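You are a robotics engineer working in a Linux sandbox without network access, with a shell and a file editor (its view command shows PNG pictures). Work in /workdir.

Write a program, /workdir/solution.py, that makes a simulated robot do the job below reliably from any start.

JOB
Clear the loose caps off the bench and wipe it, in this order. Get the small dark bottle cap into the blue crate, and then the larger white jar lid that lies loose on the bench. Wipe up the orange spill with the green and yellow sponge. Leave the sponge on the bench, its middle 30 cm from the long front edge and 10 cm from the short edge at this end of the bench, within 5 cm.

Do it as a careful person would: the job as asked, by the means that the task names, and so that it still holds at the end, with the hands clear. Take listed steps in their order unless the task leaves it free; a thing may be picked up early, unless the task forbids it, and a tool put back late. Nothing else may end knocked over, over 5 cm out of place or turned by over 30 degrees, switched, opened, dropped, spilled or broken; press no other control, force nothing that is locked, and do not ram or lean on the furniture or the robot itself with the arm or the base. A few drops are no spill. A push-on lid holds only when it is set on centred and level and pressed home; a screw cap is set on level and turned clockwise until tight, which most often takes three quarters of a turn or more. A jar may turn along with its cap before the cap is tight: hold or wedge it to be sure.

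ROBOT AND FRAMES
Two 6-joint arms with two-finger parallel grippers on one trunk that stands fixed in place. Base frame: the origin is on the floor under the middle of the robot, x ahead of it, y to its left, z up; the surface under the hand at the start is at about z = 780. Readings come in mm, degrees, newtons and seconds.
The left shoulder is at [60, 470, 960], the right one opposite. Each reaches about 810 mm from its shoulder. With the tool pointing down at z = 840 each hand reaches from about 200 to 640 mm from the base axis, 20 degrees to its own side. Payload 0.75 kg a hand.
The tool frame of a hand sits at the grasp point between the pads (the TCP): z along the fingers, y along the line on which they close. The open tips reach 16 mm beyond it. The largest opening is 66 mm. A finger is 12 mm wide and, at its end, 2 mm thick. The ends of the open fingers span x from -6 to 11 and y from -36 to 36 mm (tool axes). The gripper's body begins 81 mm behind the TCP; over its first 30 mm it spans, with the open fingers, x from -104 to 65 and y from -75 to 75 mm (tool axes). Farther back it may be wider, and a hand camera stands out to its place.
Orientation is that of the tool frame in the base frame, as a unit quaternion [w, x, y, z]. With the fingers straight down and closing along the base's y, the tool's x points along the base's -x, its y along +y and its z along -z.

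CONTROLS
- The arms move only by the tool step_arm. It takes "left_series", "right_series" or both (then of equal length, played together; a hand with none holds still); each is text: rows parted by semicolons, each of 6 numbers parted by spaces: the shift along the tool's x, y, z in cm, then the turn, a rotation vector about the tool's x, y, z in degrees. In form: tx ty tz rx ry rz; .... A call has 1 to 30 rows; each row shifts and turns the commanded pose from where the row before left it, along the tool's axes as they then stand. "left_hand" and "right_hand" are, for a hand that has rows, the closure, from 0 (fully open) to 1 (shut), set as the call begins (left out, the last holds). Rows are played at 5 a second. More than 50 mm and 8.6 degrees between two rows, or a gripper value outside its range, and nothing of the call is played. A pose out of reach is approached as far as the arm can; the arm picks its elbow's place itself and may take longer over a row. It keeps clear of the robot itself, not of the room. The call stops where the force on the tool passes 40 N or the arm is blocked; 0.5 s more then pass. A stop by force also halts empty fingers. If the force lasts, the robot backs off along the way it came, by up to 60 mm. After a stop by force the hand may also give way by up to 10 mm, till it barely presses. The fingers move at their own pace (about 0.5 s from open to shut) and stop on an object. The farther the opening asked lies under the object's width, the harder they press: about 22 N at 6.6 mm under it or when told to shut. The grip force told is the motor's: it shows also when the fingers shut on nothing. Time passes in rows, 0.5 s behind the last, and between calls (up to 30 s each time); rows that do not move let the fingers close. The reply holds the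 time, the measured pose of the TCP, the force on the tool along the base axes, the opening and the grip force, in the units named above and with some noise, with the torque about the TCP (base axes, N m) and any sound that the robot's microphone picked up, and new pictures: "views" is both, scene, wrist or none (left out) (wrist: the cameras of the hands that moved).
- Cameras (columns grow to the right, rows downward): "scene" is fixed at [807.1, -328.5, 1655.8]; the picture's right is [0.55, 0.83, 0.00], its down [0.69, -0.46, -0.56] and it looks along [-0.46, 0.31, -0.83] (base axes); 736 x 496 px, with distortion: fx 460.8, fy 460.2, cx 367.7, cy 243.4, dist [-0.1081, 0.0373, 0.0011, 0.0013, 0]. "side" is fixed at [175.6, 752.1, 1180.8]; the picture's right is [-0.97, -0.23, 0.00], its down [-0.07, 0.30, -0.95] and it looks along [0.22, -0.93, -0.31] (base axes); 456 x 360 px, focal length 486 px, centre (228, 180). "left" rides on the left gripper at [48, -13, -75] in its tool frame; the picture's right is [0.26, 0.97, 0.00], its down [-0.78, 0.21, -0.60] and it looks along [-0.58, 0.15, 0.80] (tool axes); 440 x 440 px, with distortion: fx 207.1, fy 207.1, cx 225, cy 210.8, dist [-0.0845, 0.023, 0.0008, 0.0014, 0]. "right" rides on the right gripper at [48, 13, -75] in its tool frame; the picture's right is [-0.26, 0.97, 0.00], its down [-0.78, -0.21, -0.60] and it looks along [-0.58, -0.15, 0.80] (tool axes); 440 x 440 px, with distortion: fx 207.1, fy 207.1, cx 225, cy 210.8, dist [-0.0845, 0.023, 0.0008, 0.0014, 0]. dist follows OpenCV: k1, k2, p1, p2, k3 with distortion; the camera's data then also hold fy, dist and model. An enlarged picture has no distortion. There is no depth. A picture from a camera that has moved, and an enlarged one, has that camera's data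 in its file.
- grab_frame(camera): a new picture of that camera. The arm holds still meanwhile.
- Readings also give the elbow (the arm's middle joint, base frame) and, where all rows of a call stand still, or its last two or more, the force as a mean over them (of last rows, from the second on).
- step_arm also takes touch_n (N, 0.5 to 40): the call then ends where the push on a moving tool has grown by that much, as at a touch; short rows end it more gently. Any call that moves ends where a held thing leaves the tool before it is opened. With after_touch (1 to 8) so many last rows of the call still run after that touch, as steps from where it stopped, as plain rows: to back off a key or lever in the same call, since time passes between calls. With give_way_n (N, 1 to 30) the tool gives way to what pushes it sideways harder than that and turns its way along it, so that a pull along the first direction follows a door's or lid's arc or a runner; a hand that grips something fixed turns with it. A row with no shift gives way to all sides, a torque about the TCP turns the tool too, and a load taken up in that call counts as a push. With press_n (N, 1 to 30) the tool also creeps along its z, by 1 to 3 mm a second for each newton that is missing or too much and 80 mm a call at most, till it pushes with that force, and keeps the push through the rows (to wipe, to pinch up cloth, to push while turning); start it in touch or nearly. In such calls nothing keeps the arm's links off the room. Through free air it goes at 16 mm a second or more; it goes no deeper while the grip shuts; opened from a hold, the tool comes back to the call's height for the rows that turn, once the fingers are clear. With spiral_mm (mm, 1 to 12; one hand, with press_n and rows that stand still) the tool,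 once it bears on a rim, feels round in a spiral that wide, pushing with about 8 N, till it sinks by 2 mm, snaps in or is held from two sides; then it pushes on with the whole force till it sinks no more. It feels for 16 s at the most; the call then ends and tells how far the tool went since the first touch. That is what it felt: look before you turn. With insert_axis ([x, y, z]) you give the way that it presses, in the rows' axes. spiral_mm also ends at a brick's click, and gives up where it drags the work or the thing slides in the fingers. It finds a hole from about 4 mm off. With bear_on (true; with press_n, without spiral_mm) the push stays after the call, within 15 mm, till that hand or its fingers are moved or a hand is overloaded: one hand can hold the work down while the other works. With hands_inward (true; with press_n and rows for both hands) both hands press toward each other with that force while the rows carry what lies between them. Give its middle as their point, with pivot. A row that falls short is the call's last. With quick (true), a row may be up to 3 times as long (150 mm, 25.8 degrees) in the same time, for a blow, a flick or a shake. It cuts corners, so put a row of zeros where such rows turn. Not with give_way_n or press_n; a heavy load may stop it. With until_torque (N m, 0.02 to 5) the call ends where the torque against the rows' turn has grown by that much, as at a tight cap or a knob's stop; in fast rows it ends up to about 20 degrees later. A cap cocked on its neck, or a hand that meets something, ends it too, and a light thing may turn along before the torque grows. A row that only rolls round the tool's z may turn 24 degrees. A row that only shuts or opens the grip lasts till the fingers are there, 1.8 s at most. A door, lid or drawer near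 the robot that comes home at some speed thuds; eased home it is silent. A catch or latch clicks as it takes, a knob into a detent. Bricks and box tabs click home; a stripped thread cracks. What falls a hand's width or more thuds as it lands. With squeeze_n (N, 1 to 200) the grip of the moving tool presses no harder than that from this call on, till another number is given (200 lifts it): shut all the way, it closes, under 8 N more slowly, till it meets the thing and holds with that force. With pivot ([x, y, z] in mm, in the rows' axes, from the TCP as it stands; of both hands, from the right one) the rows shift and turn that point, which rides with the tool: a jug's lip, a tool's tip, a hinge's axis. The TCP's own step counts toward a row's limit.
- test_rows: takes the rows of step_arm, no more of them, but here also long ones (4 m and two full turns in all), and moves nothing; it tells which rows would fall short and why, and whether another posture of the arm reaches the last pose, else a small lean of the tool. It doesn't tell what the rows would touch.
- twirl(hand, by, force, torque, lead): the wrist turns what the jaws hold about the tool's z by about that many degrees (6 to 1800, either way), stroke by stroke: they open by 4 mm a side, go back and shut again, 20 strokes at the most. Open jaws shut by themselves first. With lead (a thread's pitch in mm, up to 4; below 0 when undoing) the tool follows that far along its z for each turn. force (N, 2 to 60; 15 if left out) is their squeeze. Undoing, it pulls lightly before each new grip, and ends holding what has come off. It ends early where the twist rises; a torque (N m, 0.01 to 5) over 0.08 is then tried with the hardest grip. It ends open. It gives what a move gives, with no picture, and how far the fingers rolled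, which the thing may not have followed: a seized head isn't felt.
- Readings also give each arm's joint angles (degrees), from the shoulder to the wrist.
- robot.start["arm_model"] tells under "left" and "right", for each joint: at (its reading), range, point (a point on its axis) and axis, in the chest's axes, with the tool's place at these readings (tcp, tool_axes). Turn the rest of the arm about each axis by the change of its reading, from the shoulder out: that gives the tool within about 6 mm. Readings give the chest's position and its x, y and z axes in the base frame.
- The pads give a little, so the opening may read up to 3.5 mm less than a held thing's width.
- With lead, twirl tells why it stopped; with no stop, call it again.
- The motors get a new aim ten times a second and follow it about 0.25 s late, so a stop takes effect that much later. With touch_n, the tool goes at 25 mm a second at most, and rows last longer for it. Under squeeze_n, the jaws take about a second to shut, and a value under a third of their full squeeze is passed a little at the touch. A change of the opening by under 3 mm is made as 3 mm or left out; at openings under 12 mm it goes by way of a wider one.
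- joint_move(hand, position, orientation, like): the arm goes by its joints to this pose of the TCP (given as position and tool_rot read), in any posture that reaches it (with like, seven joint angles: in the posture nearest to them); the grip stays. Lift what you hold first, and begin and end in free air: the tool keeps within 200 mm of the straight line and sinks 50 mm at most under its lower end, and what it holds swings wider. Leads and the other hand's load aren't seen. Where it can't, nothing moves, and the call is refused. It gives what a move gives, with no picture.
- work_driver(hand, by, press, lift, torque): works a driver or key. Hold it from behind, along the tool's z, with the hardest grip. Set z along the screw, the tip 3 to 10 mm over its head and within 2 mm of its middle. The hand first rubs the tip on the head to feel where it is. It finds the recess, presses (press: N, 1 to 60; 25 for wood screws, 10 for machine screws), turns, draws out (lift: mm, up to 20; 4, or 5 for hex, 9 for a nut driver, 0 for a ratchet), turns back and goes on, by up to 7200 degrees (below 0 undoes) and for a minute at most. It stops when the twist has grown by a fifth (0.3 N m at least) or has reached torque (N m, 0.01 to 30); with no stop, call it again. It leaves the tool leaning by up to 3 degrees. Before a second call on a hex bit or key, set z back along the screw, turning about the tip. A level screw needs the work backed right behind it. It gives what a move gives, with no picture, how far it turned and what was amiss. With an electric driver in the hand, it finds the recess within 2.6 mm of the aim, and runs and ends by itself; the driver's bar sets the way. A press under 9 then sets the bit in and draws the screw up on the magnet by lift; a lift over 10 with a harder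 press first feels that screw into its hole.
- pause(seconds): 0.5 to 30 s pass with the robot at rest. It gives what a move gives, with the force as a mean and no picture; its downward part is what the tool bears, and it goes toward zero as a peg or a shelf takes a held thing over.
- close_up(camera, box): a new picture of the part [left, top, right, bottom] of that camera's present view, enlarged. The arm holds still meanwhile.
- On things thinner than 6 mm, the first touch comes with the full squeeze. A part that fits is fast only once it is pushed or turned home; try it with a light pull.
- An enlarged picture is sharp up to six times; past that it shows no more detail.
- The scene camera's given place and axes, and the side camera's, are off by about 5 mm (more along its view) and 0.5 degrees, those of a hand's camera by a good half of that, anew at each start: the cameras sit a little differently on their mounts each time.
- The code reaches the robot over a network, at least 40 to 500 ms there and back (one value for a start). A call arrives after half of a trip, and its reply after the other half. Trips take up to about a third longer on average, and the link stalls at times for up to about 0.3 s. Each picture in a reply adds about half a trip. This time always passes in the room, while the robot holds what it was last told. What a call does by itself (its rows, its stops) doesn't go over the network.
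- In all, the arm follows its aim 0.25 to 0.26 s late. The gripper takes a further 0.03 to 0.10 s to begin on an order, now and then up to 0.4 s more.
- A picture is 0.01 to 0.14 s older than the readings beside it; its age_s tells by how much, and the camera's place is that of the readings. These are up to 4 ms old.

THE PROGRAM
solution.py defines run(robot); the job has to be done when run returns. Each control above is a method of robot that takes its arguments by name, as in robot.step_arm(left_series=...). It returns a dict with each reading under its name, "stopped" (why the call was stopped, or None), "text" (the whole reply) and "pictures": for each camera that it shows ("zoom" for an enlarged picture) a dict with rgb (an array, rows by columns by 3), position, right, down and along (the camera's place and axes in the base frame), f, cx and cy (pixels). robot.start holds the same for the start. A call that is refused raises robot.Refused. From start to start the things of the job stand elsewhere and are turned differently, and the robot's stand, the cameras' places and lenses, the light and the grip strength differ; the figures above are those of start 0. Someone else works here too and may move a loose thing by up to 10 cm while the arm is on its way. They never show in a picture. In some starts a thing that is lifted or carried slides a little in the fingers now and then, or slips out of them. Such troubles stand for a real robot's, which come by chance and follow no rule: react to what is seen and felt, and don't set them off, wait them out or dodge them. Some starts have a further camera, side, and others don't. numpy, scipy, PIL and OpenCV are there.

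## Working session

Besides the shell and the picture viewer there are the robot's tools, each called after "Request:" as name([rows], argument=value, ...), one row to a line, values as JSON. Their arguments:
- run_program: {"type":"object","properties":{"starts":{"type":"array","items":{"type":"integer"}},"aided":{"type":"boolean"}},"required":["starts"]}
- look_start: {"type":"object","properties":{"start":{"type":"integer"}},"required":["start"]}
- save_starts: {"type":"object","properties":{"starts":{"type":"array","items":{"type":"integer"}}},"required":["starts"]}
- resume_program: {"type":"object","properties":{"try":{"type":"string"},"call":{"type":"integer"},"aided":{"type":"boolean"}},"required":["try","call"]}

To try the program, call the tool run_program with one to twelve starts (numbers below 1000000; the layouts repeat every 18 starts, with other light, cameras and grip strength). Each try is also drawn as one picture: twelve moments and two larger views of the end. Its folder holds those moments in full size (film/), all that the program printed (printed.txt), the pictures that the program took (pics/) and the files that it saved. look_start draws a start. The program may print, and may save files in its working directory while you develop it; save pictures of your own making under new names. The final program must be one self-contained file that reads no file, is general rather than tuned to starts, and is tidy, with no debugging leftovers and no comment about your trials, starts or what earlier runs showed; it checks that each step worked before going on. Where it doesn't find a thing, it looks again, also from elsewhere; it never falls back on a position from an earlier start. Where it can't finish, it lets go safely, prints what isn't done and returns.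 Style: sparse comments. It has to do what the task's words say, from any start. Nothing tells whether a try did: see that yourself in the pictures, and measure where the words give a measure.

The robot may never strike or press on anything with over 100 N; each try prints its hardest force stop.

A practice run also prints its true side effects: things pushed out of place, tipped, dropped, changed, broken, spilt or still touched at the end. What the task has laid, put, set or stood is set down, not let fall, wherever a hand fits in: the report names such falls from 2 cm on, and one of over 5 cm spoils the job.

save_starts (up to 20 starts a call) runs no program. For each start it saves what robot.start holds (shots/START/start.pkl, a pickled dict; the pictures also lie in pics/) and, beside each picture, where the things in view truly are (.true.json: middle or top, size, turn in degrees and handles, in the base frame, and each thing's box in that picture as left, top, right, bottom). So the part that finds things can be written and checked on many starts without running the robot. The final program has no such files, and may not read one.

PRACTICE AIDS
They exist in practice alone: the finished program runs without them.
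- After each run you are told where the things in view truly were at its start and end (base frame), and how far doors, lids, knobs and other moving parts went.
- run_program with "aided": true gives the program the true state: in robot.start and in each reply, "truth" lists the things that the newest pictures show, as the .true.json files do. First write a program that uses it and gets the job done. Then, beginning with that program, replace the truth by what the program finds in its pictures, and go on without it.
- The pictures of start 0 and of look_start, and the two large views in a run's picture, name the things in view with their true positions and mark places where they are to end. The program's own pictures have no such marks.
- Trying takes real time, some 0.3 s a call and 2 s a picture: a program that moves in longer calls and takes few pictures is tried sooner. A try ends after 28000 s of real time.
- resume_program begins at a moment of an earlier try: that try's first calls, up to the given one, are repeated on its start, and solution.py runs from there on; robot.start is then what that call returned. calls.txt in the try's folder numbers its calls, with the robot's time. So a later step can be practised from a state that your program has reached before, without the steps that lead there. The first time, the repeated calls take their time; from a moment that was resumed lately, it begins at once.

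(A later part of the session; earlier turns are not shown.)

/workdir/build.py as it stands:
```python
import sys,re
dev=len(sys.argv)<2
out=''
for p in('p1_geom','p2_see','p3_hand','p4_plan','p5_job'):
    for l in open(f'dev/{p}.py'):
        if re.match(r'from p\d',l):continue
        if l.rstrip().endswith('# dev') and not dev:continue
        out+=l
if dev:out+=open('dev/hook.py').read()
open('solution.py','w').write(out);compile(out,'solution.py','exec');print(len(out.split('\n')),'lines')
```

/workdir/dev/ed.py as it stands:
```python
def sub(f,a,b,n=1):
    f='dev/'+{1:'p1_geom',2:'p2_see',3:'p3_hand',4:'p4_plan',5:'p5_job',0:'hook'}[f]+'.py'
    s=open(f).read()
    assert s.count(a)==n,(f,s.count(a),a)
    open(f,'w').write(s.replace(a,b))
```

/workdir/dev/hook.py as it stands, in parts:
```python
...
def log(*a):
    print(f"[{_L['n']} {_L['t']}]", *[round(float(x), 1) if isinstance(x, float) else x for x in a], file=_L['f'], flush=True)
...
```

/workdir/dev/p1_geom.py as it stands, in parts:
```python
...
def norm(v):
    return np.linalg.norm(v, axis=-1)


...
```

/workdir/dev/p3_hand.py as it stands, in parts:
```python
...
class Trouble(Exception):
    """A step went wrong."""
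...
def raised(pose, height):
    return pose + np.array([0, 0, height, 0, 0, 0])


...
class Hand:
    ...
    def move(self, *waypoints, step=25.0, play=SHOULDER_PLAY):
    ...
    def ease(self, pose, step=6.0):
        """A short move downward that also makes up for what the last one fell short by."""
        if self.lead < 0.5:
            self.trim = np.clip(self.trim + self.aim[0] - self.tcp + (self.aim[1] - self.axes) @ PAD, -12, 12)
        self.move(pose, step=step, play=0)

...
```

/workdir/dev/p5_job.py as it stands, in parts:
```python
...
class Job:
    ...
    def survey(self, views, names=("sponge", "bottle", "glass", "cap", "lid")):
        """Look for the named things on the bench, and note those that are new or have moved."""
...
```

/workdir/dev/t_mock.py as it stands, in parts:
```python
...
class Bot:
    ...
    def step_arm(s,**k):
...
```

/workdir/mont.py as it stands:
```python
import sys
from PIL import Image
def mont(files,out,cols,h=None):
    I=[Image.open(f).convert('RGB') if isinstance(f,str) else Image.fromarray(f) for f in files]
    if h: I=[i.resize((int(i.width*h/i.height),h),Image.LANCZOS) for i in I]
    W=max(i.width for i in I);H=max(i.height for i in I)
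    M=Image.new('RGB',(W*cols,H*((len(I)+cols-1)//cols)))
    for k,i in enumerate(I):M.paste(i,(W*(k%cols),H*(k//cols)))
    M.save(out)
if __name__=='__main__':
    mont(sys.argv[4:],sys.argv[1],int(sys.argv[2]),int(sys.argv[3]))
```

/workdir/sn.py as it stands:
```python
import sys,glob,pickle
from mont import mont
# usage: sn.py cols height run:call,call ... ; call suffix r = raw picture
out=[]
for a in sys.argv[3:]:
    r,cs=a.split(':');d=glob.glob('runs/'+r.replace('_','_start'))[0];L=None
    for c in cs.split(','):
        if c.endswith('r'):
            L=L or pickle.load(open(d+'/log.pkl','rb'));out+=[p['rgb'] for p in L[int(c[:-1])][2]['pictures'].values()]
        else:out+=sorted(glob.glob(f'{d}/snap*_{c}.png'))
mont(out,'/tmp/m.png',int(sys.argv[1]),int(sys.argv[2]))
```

Request:
run_program(starts=[27,28,32,33], aided=true)

```text
start 27: the program ran to its end; ended at 288 s after 125 calls; force stops 0; side effects: none; picture: runs/011_start27/film.png
truly, at the start (base frame, mm): lid middle [350.0, -20.0, 788.0], turned -90.0 degrees; sample crate middle [404.0, -201.0, 830.0], turned -84.0 degrees; lid middle [490.0, -20.0, 787.0], turned -90.0 degrees; sponge middle [363.0, 175.0, 796.0]; lab bench middle [727.0, -1615.0, 390.0], turned -90.0 degrees; sample bag middle [471.0, -127.0, 845.0], turned 6.0 degrees; sample bag middle [479.0, -140.0, 848.0], turned 6.0 degrees; sample bag middle [477.0, -177.0, 845.0], turned 6.0 degrees; sample bag middle [487.0, -162.0, 841.0], turned 6.0 degrees; sample bag middle [485.0, -199.0, 837.0], turned 6.0 degrees; sample bag middle [493.0, -210.0, 842.0], turned 6.0 degrees; sample bag middle [483.0, -234.0, 836.0], turned 6.0 degrees; drink bottle middle [658.0, -47.0, 892.0], turned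 -148.0 degrees
truly, at the end (base frame, mm): lid middle [362.0, -266.0, 792.0], turned -85.0 degrees; sample crate middle [404.0, -201.0, 830.0], turned -84.0 degrees; lid middle [316.0, -208.0, 791.0], turned 75.0 degrees; sponge middle [548.0, 167.0, 796.0]; lab bench middle [727.0, -1615.0, 390.0], turned -90.0 degrees; sample bag middle [338.0, -492.0, 783.0], turned 2.0 degrees; sample bag middle [382.0, -538.0, 790.0], turned -6.0 degrees; sample bag middle [411.0, -495.0, 783.0], turned 2.0 degrees; sample bag middle [483.0, -234.0, 836.0], turned 6.0 degrees; sample bag middle [493.0, -210.0, 842.0], turned 6.0 degrees; sample bag middle [485.0, -199.0, 837.0], turned 6.0 degrees; sample bag middle [477.0, -176.0, 845.0], turned 6.0 degrees; sample bag middle [487.0, -162.0, 841.0], turned 6.0 degrees; sample bag middle [479.0, -140.0, 848.0], turned 6.0 degrees; test order form middle [524.0, -460.0, 780.0], its own corners [[494.0, -564.0, 780.0], [612.0, -523.0, 780.0], [554.0, -356.0, 780.0], [436.0, -397.0, 780.0]], 100% lying open; sample bag middle [472.0, -127.0, 845.0], turned 6.0 degrees
Done.

start 28: the program ran to its end; ended at 322 s after 145 calls; force stops 0; side effects: none; picture: runs/011_start28/film.png
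truly, at the start (base frame, mm): lid middle [350.0, 30.0, 788.0], turned -90.0 degrees; sample crate middle [389.0, -164.0, 830.0], turned 83.0 degrees; lid middle [490.0, 30.0, 787.0], turned -90.0 degrees; sponge middle [334.0, 231.0, 796.0]; lab bench middle [727.0, -1565.0, 390.0], turned -90.0 degrees; sample bag middle [305.0, -135.0, 842.0], turned 173.0 degrees; sample bag middle [319.0, -114.0, 836.0], turned 173.0 degrees; sample bag middle [309.0, -148.0, 837.0], turned 173.0 degrees; sample bag middle [313.0, -172.0, 845.0], turned 173.0 degrees; sample bag middle [299.0, -183.0, 841.0], turned 173.0 degrees; sample bag middle [302.0, -207.0, 848.0], turned 173.0 degrees; sample bag middle [307.0, -221.0, 845.0], turned 173.0 degrees; drink bottle middle [604.0, -64.0, 892.0], turned -165.0 degrees; drinking glass middle [639.0, 121.0, 838.0], turned -90.0 degrees
truly, at the end (base frame, mm): lid middle [421.0, -154.0, 792.0], turned 8.0 degrees; sample crate middle [389.0, -164.0, 830.0], turned 83.0 degrees; lid middle [477.0, -175.0, 791.0], turned -131.0 degrees; sponge middle [544.0, 219.0, 796.0]; lab bench middle [727.0, -1565.0, 390.0], turned -90.0 degrees; sample bag middle [338.0, -442.0, 783.0], turned 2.0 degrees; sample bag middle [307.0, -221.0, 845.0], turned 173.0 degrees; sample bag middle [302.0, -207.0, 848.0], turned 173.0 degrees; sample bag middle [382.0, -488.0, 790.0], turned -6.0 degrees; sample bag middle [411.0, -445.0, 783.0], turned 2.0 degrees; sample bag middle [299.0, -183.0, 841.0], turned 173.0 degrees; sample bag middle [313.0, -172.0, 845.0], turned 173.0 degrees; sample bag middle [309.0, -148.0, 837.0], turned 173.0 degrees; sample bag middle [305.0, -135.0, 842.0], turned 173.0 degrees; sample bag middle [319.0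, -114.0, 836.0], turned 173.0 degrees; test order form middle [524.0, -410.0, 780.0], its own corners [[494.0, -514.0, 780.0], [612.0, -473.0, 780.0], [554.0, -306.0, 780.0], [436.0, -347.0, 780.0]], 100% lying open
Done.

start 32: the program ran to its end; ended at 282 s after 119 calls; force stops 0; side effects: none; picture: runs/011_start32/film.png
truly, at the start (base frame, mm): lid middle [350.0, 30.0, 788.0], turned -90.0 degrees; sample crate middle [407.0, -145.0, 830.0], turned 95.0 degrees; lid middle [490.0, 30.0, 787.0], turned -90.0 degrees; sponge middle [306.0, 285.0, 796.0]; lab bench middle [727.0, -1565.0, 390.0], turned -90.0 degrees; sample bag middle [319.0, -134.0, 842.0], turned -175.0 degrees; sample bag middle [329.0, -110.0, 836.0], turned -175.0 degrees; sample bag middle [326.0, -146.0, 837.0], turned -175.0 degrees; sample bag middle [334.0, -168.0, 845.0], turned -175.0 degrees; sample bag middle [323.0, -183.0, 841.0], turned -175.0 degrees; sample bag middle [331.0, -205.0, 848.0], turned -175.0 degrees; sample bag middle [338.0, -218.0, 845.0], turned -175.0 degrees; drinking glass middle [639.0, 121.0, 838.0], turned -90.0 degrees
truly, at the end (base frame, mm): lid middle [451.0, -96.0, 792.0], turned 54.0 degrees; sample crate middle [407.0, -145.0, 830.0], turned 95.0 degrees; lid middle [498.0, -137.0, 791.0], turned -164.0 degrees; sponge middle [550.0, 216.0, 796.0]; lab bench middle [727.0, -1565.0, 390.0], turned -90.0 degrees; sample bag middle [338.0, -442.0, 783.0], turned 2.0 degrees; sample bag middle [338.0, -218.0, 845.0], turned -175.0 degrees; sample bag middle [331.0, -205.0, 848.0], turned -175.0 degrees; sample bag middle [382.0, -488.0, 790.0], turned -6.0 degrees; sample bag middle [411.0, -445.0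, 783.0], turned 2.0 degrees; sample bag middle [323.0, -183.0, 841.0], turned -175.0 degrees; sample bag middle [334.0, -168.0, 845.0], turned -175.0 degrees; sample bag middle [326.0, -145.0, 837.0], turned -175.0 degrees; sample bag middle [319.0, -134.0, 842.0], turned -175.0 degrees; sample bag middle [329.0, -110.0, 836.0], turned -175.0 degrees; test order form middle [524.0, -410.0, 780.0], its own corners [[493.0, -514.0, 780.0], [612.0, -473.0, 780.0], [554.0, -307.0, 780.0], [436.0, -347.0, 780.0]], 100% lying open
Done.

start 33: the program ran to its end; ended at 298 s after 138 calls; force stops 0; side effects: none; picture: runs/011_start33/film.png
truly, at the start (base frame, mm): lid middle [350.0, 30.0, 788.0], turned -90.0 degrees; sample crate middle [421.0, -171.0, 830.0], turned -99.0 degrees; lid middle [490.0, 30.0, 787.0], turned -90.0 degrees; sponge middle [483.0, 242.0, 796.0]; lab bench middle [727.0, -1565.0, 390.0], turned -90.0 degrees; sample bag middle [505.0, -117.0, 845.0], turned -9.0 degrees; sample bag middle [509.0, -132.0, 848.0], turned -9.0 degrees; sample bag middle [498.0, -166.0, 845.0], turned -9.0 degrees; sample bag middle [512.0, -155.0, 841.0], turned -9.0 degrees; sample bag middle [500.0, -190.0, 837.0], turned -9.0 degrees; sample bag middle [504.0, -203.0, 842.0], turned -9.0 degrees; sample bag middle [489.0, -224.0, 836.0], turned -9.0 degrees; drinking glass middle [639.0, 121.0, 838.0], turned -90.0 degrees; drink bottle middle [669.0, 6.0, 892.0], turned 118.0 degrees
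truly, at the end (base frame, mm): lid middle [364.0, -223.0, 792.0], turned -118.0 degrees; sample crate middle [420.0, -172.0, 830.0], turned -99.0 degrees; lid middle [334.0, -160.0, 791.0], turned 48.0 degrees; sponge middle [541.0, 218.0, 796.0]; lab bench middle [727.0, -1565.0, 390.0], turned -90.0 degrees; sample bag middle [338.0, -442.0, 783.0], turned 2.0 degrees; sample bag middle [382.0, -488.0, 790.0], turned -6.0 degrees; sample bag middle [411.0, -445.0, 783.0], turned 2.0 degrees; sample bag middle [487.0, -233.0, 831.0], turned -9.0 degrees; sample bag middle [503.0, -205.0, 842.0], turned -9.0 degrees; test order form middle [524.0, -410.0, 780.0], its own corners [[493.0, -514.0, 780.0], [612.0, -473.0, 780.0], [554.0, -307.0, 780.0], [436.0, -347.0, 780.0]], 100% lying open; sample bag middle [499.0, -192.0, 837.0], turned -9.0 degrees; sample bag middle [497.0, -167.0, 845.0], turned -9.0 degrees; sample bag middle [511.0, -156.0, 841.0], turned -9.0 degrees; sample bag middle [508.0, -133.0, 848.0], turned -9.0 degrees
Trouble: a finger has caught on the sponge
Done.
```

```bash
cd /workdir && grep -E "TEXT|TROUBLE|between|  out|gripped|   put|real|Trace|true sample|stowed|survey.*was \[" runs/011*/out.txt | sed 's/runs.011_start//;s/.out.txt//' | cut -c1-170
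```

```text
27:[1 0]       true sample crate225.0 [ 404. -201.  830.] 0
27:[16 36.2]    gripped 36.3 [-1.8  0.7 -1.6  0.5 -0.1  0.3] [-1.1  1.1  5.5]
27:[23 53.0]    put [-0.7  0.4  0.   1.1 -0.6 -0.2] [-0.8 -0.1 12.2]
27:[28 59.8] stowed cap [ 358. -274.] 1.0
27:[28 59.8] stowed cap [ 358. -272.] 0.8
27:[42 92.6]    gripped 55.2 [-0.1 -1.  -1.1 -0.2 -0.2  0.2] [-12.1  11.2   4.6]
27:[47 103.2]    put [-2.3  1.7 -3.3  0.4  0.1 -0.2] [-11.1  11.5   5. ]
27:[67 145.1]    gripped 55.2 [-0.1 -0.3 -0.7  0.2 -0.2  0.1] [-3.3 -4.7  5.7]
27:[75 168.3]    put [-0.5  0.9 -1.5  0.8 -0.8 -0. ] [3.  2.2 4.8]
27:[80 175.0] stowed lid [ 312. -216.] 1.0
27:[80 175.0] stowed lid [ 312. -214.] 1.0
27:[94 207.7]    between [-0.9 -0.1] -1.2 [0.41, 0.59, 0.77, 0.41, 0.38]
27:[96 213.6]    gripped 33.5 [ 0.8 -1.2  1.6 -0.3 -0.3  0.3] [-6.2  8.4  5. ]
27:[114 267.3]    put [ 1.7 -0.2  2.7 -0.4 -0.2 -0.2] [ 7.  -4.   4.8]
27:[117 274.1]    out None
27:[125 288.0] real 457.3
28:[1 0]       true sample crate225.0 [ 389. -164.  830.] 0
28:[16 36.9]    gripped 36.5 [-2.7 -1.5 -0.2  0.1 -0.2 -0.2] [-2.3  1.8  5.3]
28:[21 44.4]    put [ 0.5  0.6  0.   0.  -0.6 -0. ] [ 1.4 -1.   9.4]
28:[39 84.1]    gripped 36.6 [ 4.5 -4.3 -1.7  0.1 -0.7 -0.4] [6.4 7.3 7.7]
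28:[47 104.2]    put [ 0.2  0.2 -0.2  0.8 -0.6 -0. ] [4.  1.5 7.5]
28:[52 111.1] stowed cap [ 424. -148.] 1.0
28:[52 111.1] stowed cap [ 424. -148.] 0.7
28:[68 149.2]    gripped 55.2 [ 1.8  1.3 -1.   0.2 -0.6  0.1] [-8.2  7.3  4.1]
28:[73 157.7]    put [ 0.2  0.6 -0.6 -0.1 -0.7  0. ] [-0.8  2.   6.5]
28:[93 199.5]    gripped 54.9 [ 0.3 -0.4 -1.3  0.3 -0.2 -0. ] [ -6.  -12.9   3.1]
28:[100 216.0]    put [ 0.6  0.4  0.3  1.1 -0.2  0.1] [0.3 0.8 8.8]
28:[105 222.7] stowed lid [ 480. -166.] 1.0
28:[105 222.7] stowed lid [ 482. -170.] 1.0
28:[118 250.6]    between [ 6.3 -0.6] -1.2 [0.43, 0.43, 0.79, 0.41, 0.36]
28:[120 258.1]    gripped 34.2 [ 2.4 -0.5  0.9  0.1 -0.4 -0.1] [-5.   4.8  3.5]
28:[135 303.5]    put [ 2.4 -0.9  1.7 -0.3 -0.5  0.1] [-1.9 -0.2  6. ]
28:[138 310.7]    out (array([63.3,  1.7]), 0.93)
28:[145 322.1] real 483.7
32:[1 0]       true sample crate225.0 [ 407. -145.  830.] 0
32:[16 37.0]    gripped 36.3 [-1.4 -1.1 -1.7  0.2  0.2 -0. ] [-5.1 -9.2  4.9]
32:[24 57.5]    put [ 0.7  0.6  1.8  0.9 -0.2 -0.3] [ 7.3  8.5 11.6]
32:[29 65.7] stowed cap [448. -90.] 1.0
32:[42 98.5]    gripped 55.0 [-0.6  0.2 -2.  -0.4 -0.3  0.1] [-18.5  17.2   3.5]
32:[47 107.9]    put [ 0.5 -0.2  0.  -0.9 -0.6  0.2] [ 1.  -0.6  8.2]
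32:[66 152.2]    gripped 54.2 [-0.3  0.5 -0.9  1.2 -0.8  0.1] [-6.6 -9.4  4.6]
32:[74 170.7]    put [ 1.9  1.   2.9  1.6 -0.9  0.2] [ 8.2  8.5 15.6]
32:[79 179.0] stowed lid [ 494. -130.] 1.0
32:[92 207.0]    between [-2.7 -0.6] -2.9 [0.39, 0.71, 0.62, 0.41, 0.39]
32:[94 214.5]    gripped 34.3 [ 1.7 -0.7  1.1 -0.9 -0.4  0.1] [-0.5  1.8  7.7]
32:[109 261.2]    put [ 3.1 -1.4  3.2 -0.9 -0.3 -0.1] [-2.   1.5  6.3]
32:[112 268.8]    out (array([-62.7,  -2.3]), 0.7)
32:[119 281.4] real 438.9
33:[1 0]       true sample crate225.0 [ 421. -171.  830.] 0
33:[16 33.8]    gripped 36.6 [-0.7 -0.7 -1.9  0.5 -0.2  0.2] [ -5.1 -10.2   3.4]
33:[23 50.6]    put [-0.6  0.1 -1.1  0.8 -0.6 -0. ] [1.8 0.8 5.9]
33:[28 57.6] stowed cap [ 372. -220.] 1.0
33:[42 89.3]    gripped 54.9 [-0.1 -0.1 -1.8 -0.4 -0.2  0.2] [-7.   5.1  5.6]
33:[47 98.2]    put [-0.4  0.2  0.1 -0.3 -0.5  0.2] [-1.5  3.8  9.4]
33:[68 141.0]    gripped 54.7 [ 0.2 -0.6 -1.5  0.3 -0.2 -0.2] [ -6.5 -11.8   5. ]
33:[76 161.7]    put [-1.  -0.1 -1.1  0.6 -0.5  0. ] [-0.2  0.7  6.4]
33:[81 168.7] stowed lid [ 340. -158.] 1.0
33:[81 168.7] stowed lid [ 340. -160.] 1.0
33:[95 201.7]    between [-1.4  0.8] 1.0 [0.36, 0.43, 0.39, 0.43, 0.46]
33:[95 201.7] TROUBLE a finger has caught on the sponge
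33:[111 226.3]    between [ 2.5 -0.1] -1.1 [0.38, 0.43, 0.57, 0.62, 0.41]
33:[113 232.4]    gripped 34.2 [ 1.7  0.3  2.3 -0.8 -0.2 -0.1] [-4.6  2.3  5.4]
33:[128 278.9]    put [ 0.9 -0.8  0.2 -0.4  0.3  0.1] [-14.8   8.4   3.5]
33:[131 286.1]    out (array([58.9,  1.1]), 0.91)
33:[138 297.5] real 498.3
```

```bash
cd /workdir && grep -E "^\[(9[0-8]) " runs/011_start33/out.txt | cut -c1-190; python - <<'E'
import pickle,numpy as np
L=pickle.load(open('runs/011_start33/log.pkl','rb'))
last={}
for i,c in enumerate(L):
    for t in c[2].get('truth',[]):
        if t['name']=='sponge' and 90<i<100:print(i,t['centre'],t['top_z'],t['corners'])
        if t['name']=='sample crate' and t['centre']!=last.get('c'):print(i,t['centre']);last['c']=t['centre']
E
python sn.py 3 440 011_33:95,111 011_32:92
```

```text
[90 193.6] sight sponge (array([-0. , -0.1]), 1.2, 0.84) err [ 4.7  2.3  0.8 -2.8 -0.   0.4 -4.4] 9
[90 193.6]    miss [ 4.1 -2.9 34.1]
[91 194.8]       moved left 2 [476.3 244.9 832.4  -1.7 -16.2  86.6] off [ 1.1 -0.3  0.5 -0.7 -0.3] lead 0.0 F [ 4.6 -2.   6.6] 66.0
[92 195.6] sight sponge (array([0.1, 0.2]), 1.2, 0.79) err [ 4.2  1.4  0.8 -3.1 -0.1  0.3 -4.3] 10
[92 195.6]    miss [ 0.2 -1.6  7.1]
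[93 197.5]       moved left 6 [474.  244.6 817.5  -2.  -16.3  86.5] off [-1.4 -0.9 -0.4 -0.9 -0.3] lead 0.0 F [ 5.  -1.6  6.4] 66.0
[94 200.9]       true sponge [489. 241. 802.] 
[94 200.9]       moved left 13 [493.2 242.9 805.2  -0.7  -0.2  86. ] off [-4.8 -1.  -3.8 -0.7 -0.2] lead 0.0 F [-18.6   8.9   3. ] 66.0
[95 201.7]    between [-1.4  0.8] 1.0 [0.36, 0.43, 0.39, 0.43, 0.46]
[95 201.7] TROUBLE a finger has caught on the sponge
[97 206.8]       true sponge [488. 241. 796.] 
[97 206.8]       moved left 15 [492.5 245.  899.1  -0.4  -0.3  86.3] off [-5.5  1.1 -4.7 -0.4 -0.3] lead 2.6 F [-2.7  1.3 -9.1] 66.0
0 [421.0, -171.0, 830.0]
77 [420.0, -172.0, 830.0]
91 [483.0, 242.0, 796.0] 812.0 [[517.0, 284.0, 783.0], [458.0, 289.0, 783.0], [449.0, 200.0, 797.0], [508.0, 194.0, 783.0]]
92 [483.0, 242.0, 796.0] 812.0 [[517.0, 284.0, 783.0], [458.0, 289.0, 783.0], [449.0, 200.0, 797.0], [508.0, 194.0, 783.0]]
93 [483.0, 242.0, 796.0] 812.0 [[517.0, 284.0, 783.0], [458.0, 289.0, 783.0], [449.0, 200.0, 797.0], [508.0, 194.0, 783.0]]
94 [489.0, 241.0, 802.0] 826.0 [[525.0, 282.0, 806.0], [461.0, 289.0, 798.0], [453.0, 199.0, 799.0], [518.0, 194.0, 806.0]]
95 [489.0, 241.0, 802.0] 826.0 [[525.0, 283.0, 806.0], [461.0, 289.0, 799.0], [453.0, 199.0, 799.0], [518.0, 194.0, 806.0]]
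96 [489.0, 241.0, 802.0] 826.0 [[525.0, 283.0, 806.0], [461.0, 289.0, 799.0], [453.0, 199.0, 800.0], [518.0, 194.0, 806.0]]
97 [488.0, 241.0, 796.0] 812.0 [[522.0, 283.0, 783.0], [462.0, 289.0, 783.0], [454.0, 200.0, 797.0], [513.0, 194.0, 783.0]]
98 [488.0, 241.0, 796.0] 812.0 [[522.0, 283.0, 783.0], [462.0, 289.0, 783.0], [454.0, 200.0, 797.0], [513.0, 194.0, 783.0]]
99 [488.0, 241.0, 796.0] 812.0 [[522.0, 283.0, 783.0], [462.0, 289.0, 783.0], [454.0, 200.0, 797.0], [513.0, 194.0, 783.0]]
```

View /tmp/m.png

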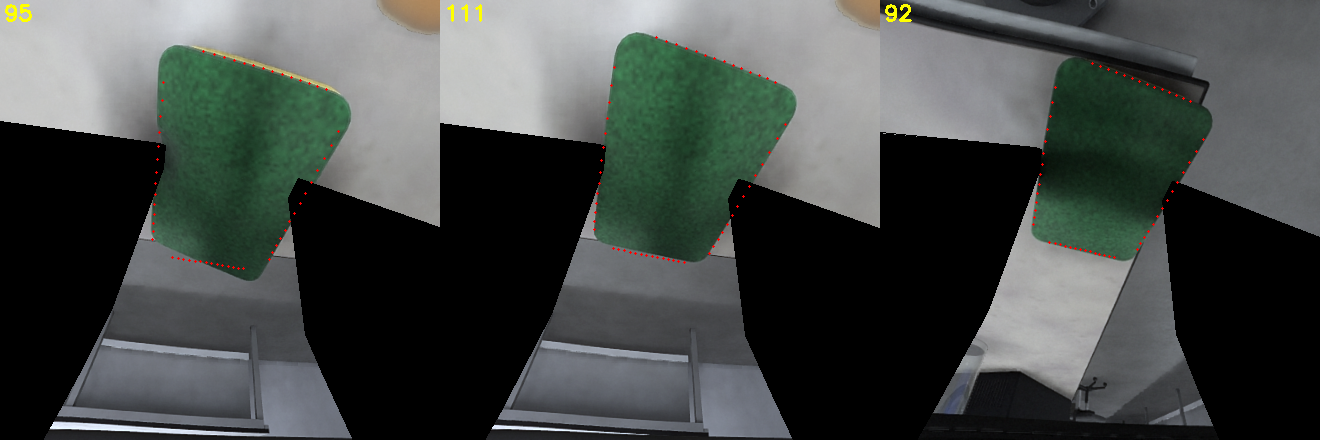

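```bash
cd /workdir && cat > bags.py <<'E'
import pickle,numpy as np,sys,glob
for d in sorted(sum([glob.glob(f'runs/{a}*') for a in sys.argv[1:]],[])):
    L=pickle.load(open(d+'/log.pkl','rb'));K=[];out=[]
    for i,c in enumerate(L):
        for t in c[2].get('truth',[]):
            if t['name'] in('sample bag','sample crate','drink bottle','drinking glass') and t['centre'][2]>800:
                p=np.array(t['centre'])
                if i and K and min(np.linalg.norm(p-k) for k in K)>1.2 and min(np.linalg.norm(p-k) for k in K)<40:out.append((i,t['name'][-5:],p.astype(int).tolist()))
                if not K or min(np.linalg.norm(p-k) for k in K)>1.2:K.append(p)
    print(d,out)
E
python bags.py 011 006; grep -E "^\[(2[0-7]|7[1-9]) " runs/011_start33/out.txt | cut -c1-170
```

```text
runs/006_start19 []
runs/006_start20 [(23, 'crate', [482, -192, 830]), (23, 'e bag', [553, -241, 836]), (23, 'e bag', [558, -183, 845]), (23, 'e bag', [562, -207, 837]), (23, 'e bag', [572, -171, 841]), (23, 'e bag', [568, -148, 848]), (23, 'e bag', [564, -134, 845])]
runs/006_start25 []
runs/006_start31 []
runs/011_start27 []
runs/011_start28 []
runs/011_start32 []
runs/011_start33 [(77, 'crate', [420, -172, 830]), (77, 'e bag', [497, -167, 845]), (77, 'e bag', [499, -192, 837]), (77, 'e bag', [487, -233, 831]), (77, 'e bag', [511, -156, 841]), (77, 'e bag', [503, -205, 842]), (78, 'e bag', [508, -133, 848])]
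[21 48.1]       true lid38.0 [ 367. -221.  809.] 1
[21 48.1]       moved right 11 [ 373.2 -221.9  806.     0.9   -0.7  -98.5] off [ 1.8  1.1 -2.3  0.9 -0.7] lead 0.0 F [3.3 0.7 6.1] 36.6
[22 49.3]       true lid38.0 [ 365. -221.  801.] 1
[22 49.3]       moved right 3 [ 371.6 -222.4  797.9    0.9   -0.7  -98.5] off [ 0.2  0.6  0.6  0.9 -0.7] lead 0.0 F [3.4 1.5 5.8] 36.6
[23 50.6]       true lid38.0 [ 364. -222.  792.] 1
[23 50.6]       moved right 4 [ 370.7 -222.9  789.2    0.8   -0.6  -98.6] off [-0.6  0.1  0.4  0.8 -0.6] lead 0.0 F [1.8 0.8 5.9] 36.6
[23 50.6]    put [-0.6  0.1 -1.1  0.8 -0.6 -0. ] [1.8 0.8 5.9]
[25 55.0]       moved right 8 [ 367.9 -224.3  821.8    1.2   -0.6  -98.4] off [-3.4 -1.3  1.6  1.2 -0.6] lead 2.6 F [-3.3 -0.4 -9.4] 50.5
[26 56.8]       moved right 6 [ 368.  -225.3  882.     1.2   -0.6  -98.4] off [-3.3 -2.3  1.8  1.2 -0.6] lead 2.6 F [-0.5 -0.2 -8.9] 50.5
[71 153.8]       true lid56.0 [ 338. -158.  928.] 1
[71 153.8]       moved right 46 [ 342.8 -155.8  927.3    3.3   10.6  171.7] off [ 1.9  1.5  1.6  1.6 -1.3] lead 2.6 F [12.  13.5 -1.1] 54.7
[74 159.1]       true lid56.0 [ 338. -156.  810.] 1
[74 159.1]       moved right 11 [ 343.8 -154.8  807.9    2.5   11.3  171.2] off [ 2.9  2.5 -0.8  0.8 -0.5] lead 0.0 F [3.2 2.2 4.9] 54.7
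[75 160.3]       true lid56.0 [ 335. -158.  799.] 1
[75 160.3]       moved right 3 [ 340.8 -156.8  796.4    2.5   11.3  171.2] off [-0.1  0.5 -1.3  0.8 -0.5] lead 0.0 F [2.7 1.2 5.9] 54.7
[76 161.7]       true lid56.0 [ 334. -159.  792.] 1
[76 161.7]       moved right 4 [ 339.9 -157.4  789.6    2.4   11.3  171.4] off [-1.  -0.1  0.4  0.6 -0.5] lead 0.0 F [-0.2  0.7  6.4] 54.7
[76 161.7]    put [-1.  -0.1 -1.1  0.6 -0.5  0. ] [-0.2  0.7  6.4]
[78 166.1]       moved right 8 [ 338.4 -160.4  820.9    3.    11.3  171.5] off [-2.4 -3.1  0.2  1.2 -0.6] lead 2.6 F [-0.3 -1.3 -9.4] 65.8
[79 167.9]       moved right 6 [ 338.3 -160.9  881.2    3.    11.2  171.6] off [-2.5 -3.6  0.5  1.2 -0.7] lead 2.6 F [-0.9 -1.3 -8.5] 65.8
```

```bash
cd /workdir && sed -n 74,80p runs/011_start33/calls.txt | cut -c1-150; python - <<'E'
import pickle,numpy as np
for d,cs in(('011_start33',(75,76,77,78)),('006_start20',(21,22,23,24))):
    L=pickle.load(open(f'runs/{d}/log.pkl','rb'))
    for i in cs:
        r=L[i][2];print(d,i,r['right_position'],r['right_contact_force'],r['right_moment'],r['right_opening'],[(t['centre'],t['yaw'],t['tilt']) for t in r['truth'] if t['name'] in('sample crate','lid')])
    print(L[0][2]['pictures'].keys())
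E
cat > solution.py <<'E'
import numpy as np
def run(robot):
    def shot():
        r = robot.grab_frame(camera='scene'); p = r['pictures']['scene']
        q = np.array([400, -170, 860]) - p['position']
        u = p['cx'] + p['f'] * (q @ p['right']) / (q @ p['along']); v = p['cy'] + p['f'] * (q @ p['down']) / (q @ p['along'])
        robot.close_up(camera='scene', box=[int(u - 110), int(v - 90), int(u + 110), int(v + 90)])
        robot.grab_frame(camera='right')
        try: robot.grab_frame(camera='side')
        except Exception: pass
        print([t['centre'] for t in r['truth'] if t['name'] == 'sample crate'])
    shot()
    for c in (0.12, 0.06, 0):
        r = robot.step_arm(right_series=';'.join(['0 0 0 0 0 0'] * 7), right_hand=c, squeeze_n=14)
        print(r['right_opening'], r['right_position'], r['right_contact_force'], [t['centre'] for t in r['truth'] if t['name'] == 'sample crate'])
    shot()
E
```

```text
74 159.1 s step_arm
75 160.3 s step_arm
76 161.7 s step_arm
77 163.9 s step_arm
78 166.1 s step_arm
79 167.9 s step_arm
80 168.7 s step_arm
011_start33 75 [334.2, -156.5, 811.9] [2.7, 1.2, 5.9] [-0.25, 0.22, 0.11] 54.7 [([364.0, -222.0, 792.0], -118.0, 0), ([421.0, -171.0, 830.0], -99.0, 0), ([335.0, -158.0, 799.0], 47.0, 1)]
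011_start33 76 [333.3, -157.1, 805.1] [-0.2, 0.7, 6.4] [-0.3, 0.14, 0.08] 54.7 [([364.0, -222.0, 792.0], -118.0, 0), ([421.0, -171.0, 830.0], -99.0, 0), ([334.0, -159.0, 792.0], 48.0, 1)]
011_start33 77 [333.2, -156.2, 804.9] [1.9, 2.8, 9.0] [-0.51, 0.1, 0.18] 65.5 [([364.0, -223.0, 792.0], -118.0, 0), ([420.0, -172.0, 830.0], -99.0, 0), ([334.0, -160.0, 791.0], 48.0, 0)]
011_start33 78 [331.8, -160.2, 836.4] [-0.3, -1.3, -9.4] [0.22, -0.24, -0.09] 65.8 [([364.0, -223.0, 792.0], -118.0, 0), ([420.0, -172.0, 830.0], -99.0, 0), ([334.0, -160.0, 791.0], 48.0, 0)]
dict_keys(['scene', 'right', 'left', 'side'])
006_start20 21 [451.1, -205.0, 823.4] [2.5, 2.1, 7.3] [-0.24, 0.28, -0.17] 36.1 [([449.0, -206.0, 811.0], -37.0, 14), ([481.0, -193.0, 830.0], -96.0, 0), ([540.0, -20.0, 787.0], -90.0, 0)]
006_start20 22 [449.3, -206.0, 810.7] [1.1, 2.2, 5.4] [-0.28, 0.23, -0.15] 36.1 [([447.0, -207.0, 799.0], -37.0, 14), ([481.0, -193.0, 830.0], -96.0, 0), ([540.0, -20.0, 787.0], -90.0, 0)]
006_start20 23 [450.3, -205.3, 808.4] [0.2, 0.4, 13.3] [-0.22, 0.44, -0.08] 36.1 [([448.0, -207.0, 796.0], -37.0, 14), ([482.0, -192.0, 830.0], -96.0, 0), ([540.0, -20.0, 787.0], -90.0, 0)]
006_start20 24 [449.4, -205.8, 803.3] [1.4, 2.4, 8.4] [-0.34, 0.33, -0.15] 50.1 [([450.0, -207.0, 792.0], -34.0, 0), ([482.0, -192.0, 830.0], -96.0, 0), ([540.0, -20.0, 787.0], -90.0, 0)]
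dict_keys(['scene', 'right', 'left', 'side'])
```

Request:
resume_program(try="011_start33", call=76, aided=true)

```text
start 33: the program ran to its end; ended at 169 s after 11 calls; force stops 0; side effects: crate is still touched; sponge was laid on the spill, not wiped over it; picture: runs/012_start33/film.png
truly, at the start (base frame, mm): lid middle [350.0, 30.0, 788.0], turned -90.0 degrees; sample crate middle [421.0, -171.0, 830.0], turned -99.0 degrees; lid middle [490.0, 30.0, 787.0], turned -90.0 degrees; sponge middle [483.0, 242.0, 796.0]; lab bench middle [727.0, -1565.0, 390.0], turned -90.0 degrees; sample bag middle [505.0, -117.0, 845.0], turned -9.0 degrees; sample bag middle [509.0, -132.0, 848.0], turned -9.0 degrees; sample bag middle [498.0, -166.0, 845.0], turned -9.0 degrees; sample bag middle [512.0, -155.0, 841.0], turned -9.0 degrees; sample bag middle [500.0, -190.0, 837.0], turned -9.0 degrees; sample bag middle [504.0, -203.0, 842.0], turned -9.0 degrees; sample bag middle [489.0, -224.0, 836.0], turned -9.0 degrees; drinking glass middle [639.0, 121.0, 838.0], turned -90.0 degrees; drink bottle middle [669.0, 6.0, 892.0], turned 118.0 degrees
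truly, at the end (base frame, mm): lid middle [364.0, -223.0, 792.0], turned -118.0 degrees; sample crate middle [420.0, -173.0, 830.0], turned -99.0 degrees; lid middle [333.0, -161.0, 791.0], turned 48.0 degrees; sponge middle [483.0, 242.0, 796.0]; lab bench middle [727.0, -1565.0, 390.0], turned -90.0 degrees; sample bag middle [496.0, -168.0, 844.0], turned -9.0 degrees; sample bag middle [499.0, -193.0, 837.0], turned -9.0 degrees; sample bag middle [486.0, -234.0, 831.0], turned -9.0 degrees; sample bag middle [504.0, -118.0, 845.0], turned -9.0 degrees; sample bag middle [508.0, -133.0, 848.0], turned -9.0 degrees; sample bag middle [510.0, -157.0, 841.0], turned -9.0 degrees; sample bag middle [503.0, -206.0, 842.0], turned -9.0 degrees; sample bag middle [338.0, -442.0, 783.0], turned 2.0 degrees; sample bag middle [411.0, -445.0, 783.0], turned 2.0 degrees; test order form middle [524.0, -410.0, 780.0], its own corners [[493.0, -514.0, 780.0], [612.0, -473.0, 780.0], [554.0, -307.0, 780.0], [436.0, -347.0, 780.0]], 100% lying open; sample bag middle [382.0, -488.0, 790.0], turned -6.0 degrees
[[421.0, -171.0, 830.0]]
58.0 [333.1, -156.7, 805.0] [4.2, 3.4, 9.8] [[421.0, -171.0, 830.0]]
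61.5 [333.2, -156.2, 805.1] [4.7, 4.1, 8.1] [[420.0, -172.0, 830.0]]
65.3 [333.4, -155.7, 805.1] [5.0, 5.5, 9.9] [[420.0, -173.0, 830.0]]
[[420.0, -173.0, 830.0]]
```

```bash
cd /workdir && python build.py && ls runs/012_start33/pics | tr '\n' ' ' && python - <<'E'
import glob
from mont import mont
f=sorted(glob.glob('runs/012_start33/pics/*.png'))
f=[x for x in f if 'scene' not in x or 'zoom' in x][-3:]
print(f);mont(f,'/tmp/m.png',3,480)
E
```

```text
1334 lines
099_scene.json 099_scene.png 100_zoom.json 100_zoom.png 101_right.json 101_right.png 102_side.json 102_side.png 106_scene.json 106_scene.png 107_zoom.json 107_zoom.png 108_right.json 108_right.png 109_side.json 109_side.png ['runs/012_start33/pics/107_zoom.png', 'runs/012_start33/pics/108_right.png', 'runs/012_start33/pics/109_side.png']
```

View /tmp/m.png

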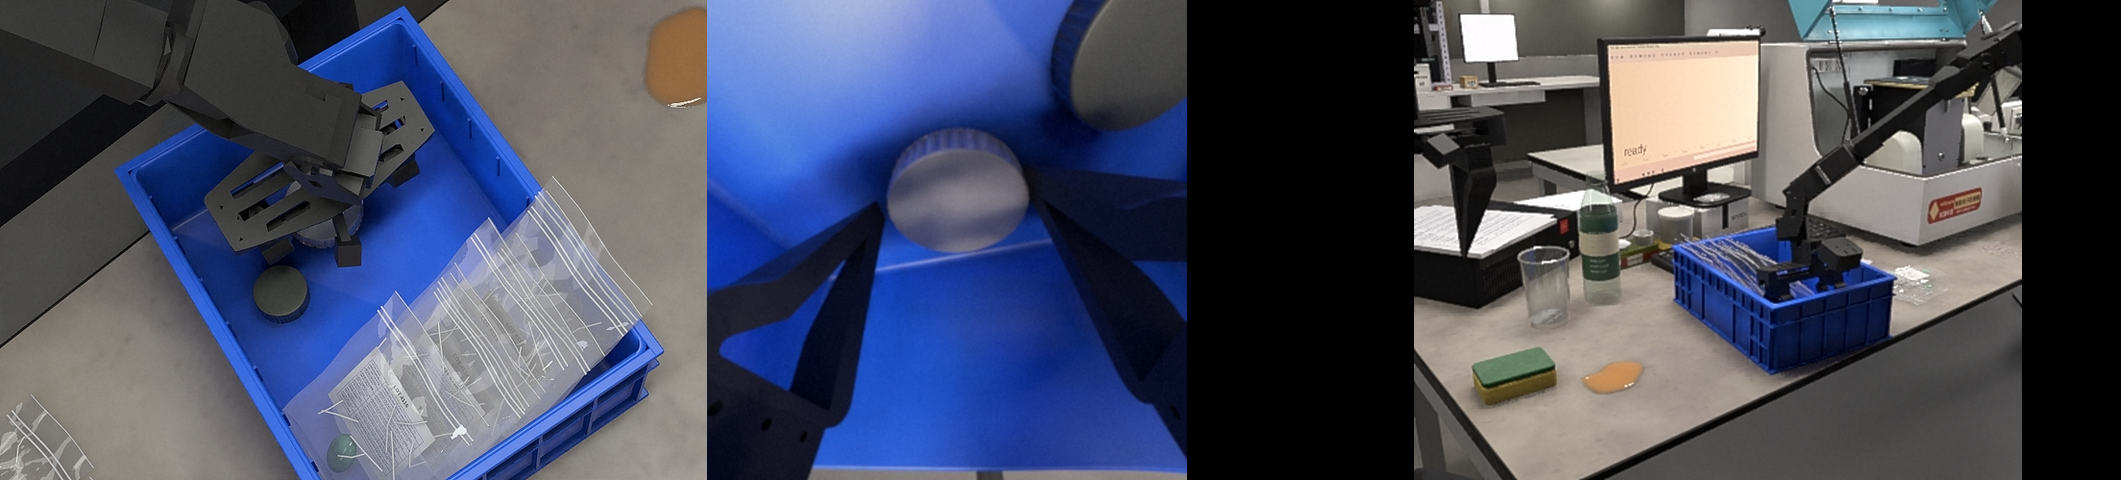

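```bash
cd /workdir && cat > /tmp/e.py <<'E'
import sys;sys.path.insert(0,'dev')
from ed import sub
sub(4,"(3, 7, 16), (7, 7, 8), (11, 7, 0), (12, above, 0)]","(9, 7, 16), (12, 6, 8), (15, 6, 0), (16, above, 0)]")
sub(5,"for z in range(-6, 7, 3)]","for z in range(-6, 7, 2)]")
sub(5,'''        hand.move(raised(pose, 18), step=14, play=0)
        hand.ease(raised(pose, 7))
        hand.ease(raised(pose, -1.5), step=3)
        if hand.pose[2] > pose[2] + 4:
            hand.ease(raised(pose, -1.5))
''','''        name = hand.held
        pose = raised(pose, -1.5 if name == "sponge" else 1.5)
        hand.move(raised(pose, 19), step=14, play=0)
        hand.ease(raised(pose, 8))
        hand.ease(pose, step=3)
        if hand.pose[2] > pose[2] + 4:
            hand.ease(pose)
''')
sub(5,'''            raise Trouble(f"something is in the way of the {hand.held}")
        name = hand.held
''','''            raise Trouble(f"something is in the way of the {name}")
''')
E
python /tmp/e.py && python build.py && cat > rep.sh <<'E'
grep -E "TEXT|TROUBLE|between|  out|Trace|survey.*was \[" runs/$1*/out.txt | sed 's/runs.[0-9]*_start//;s/.out.txt//' | cut -c1-170; python bags.py $1 | grep -v '\[\]$' | cut -c1-300
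E
```

```text
1335 lines
```

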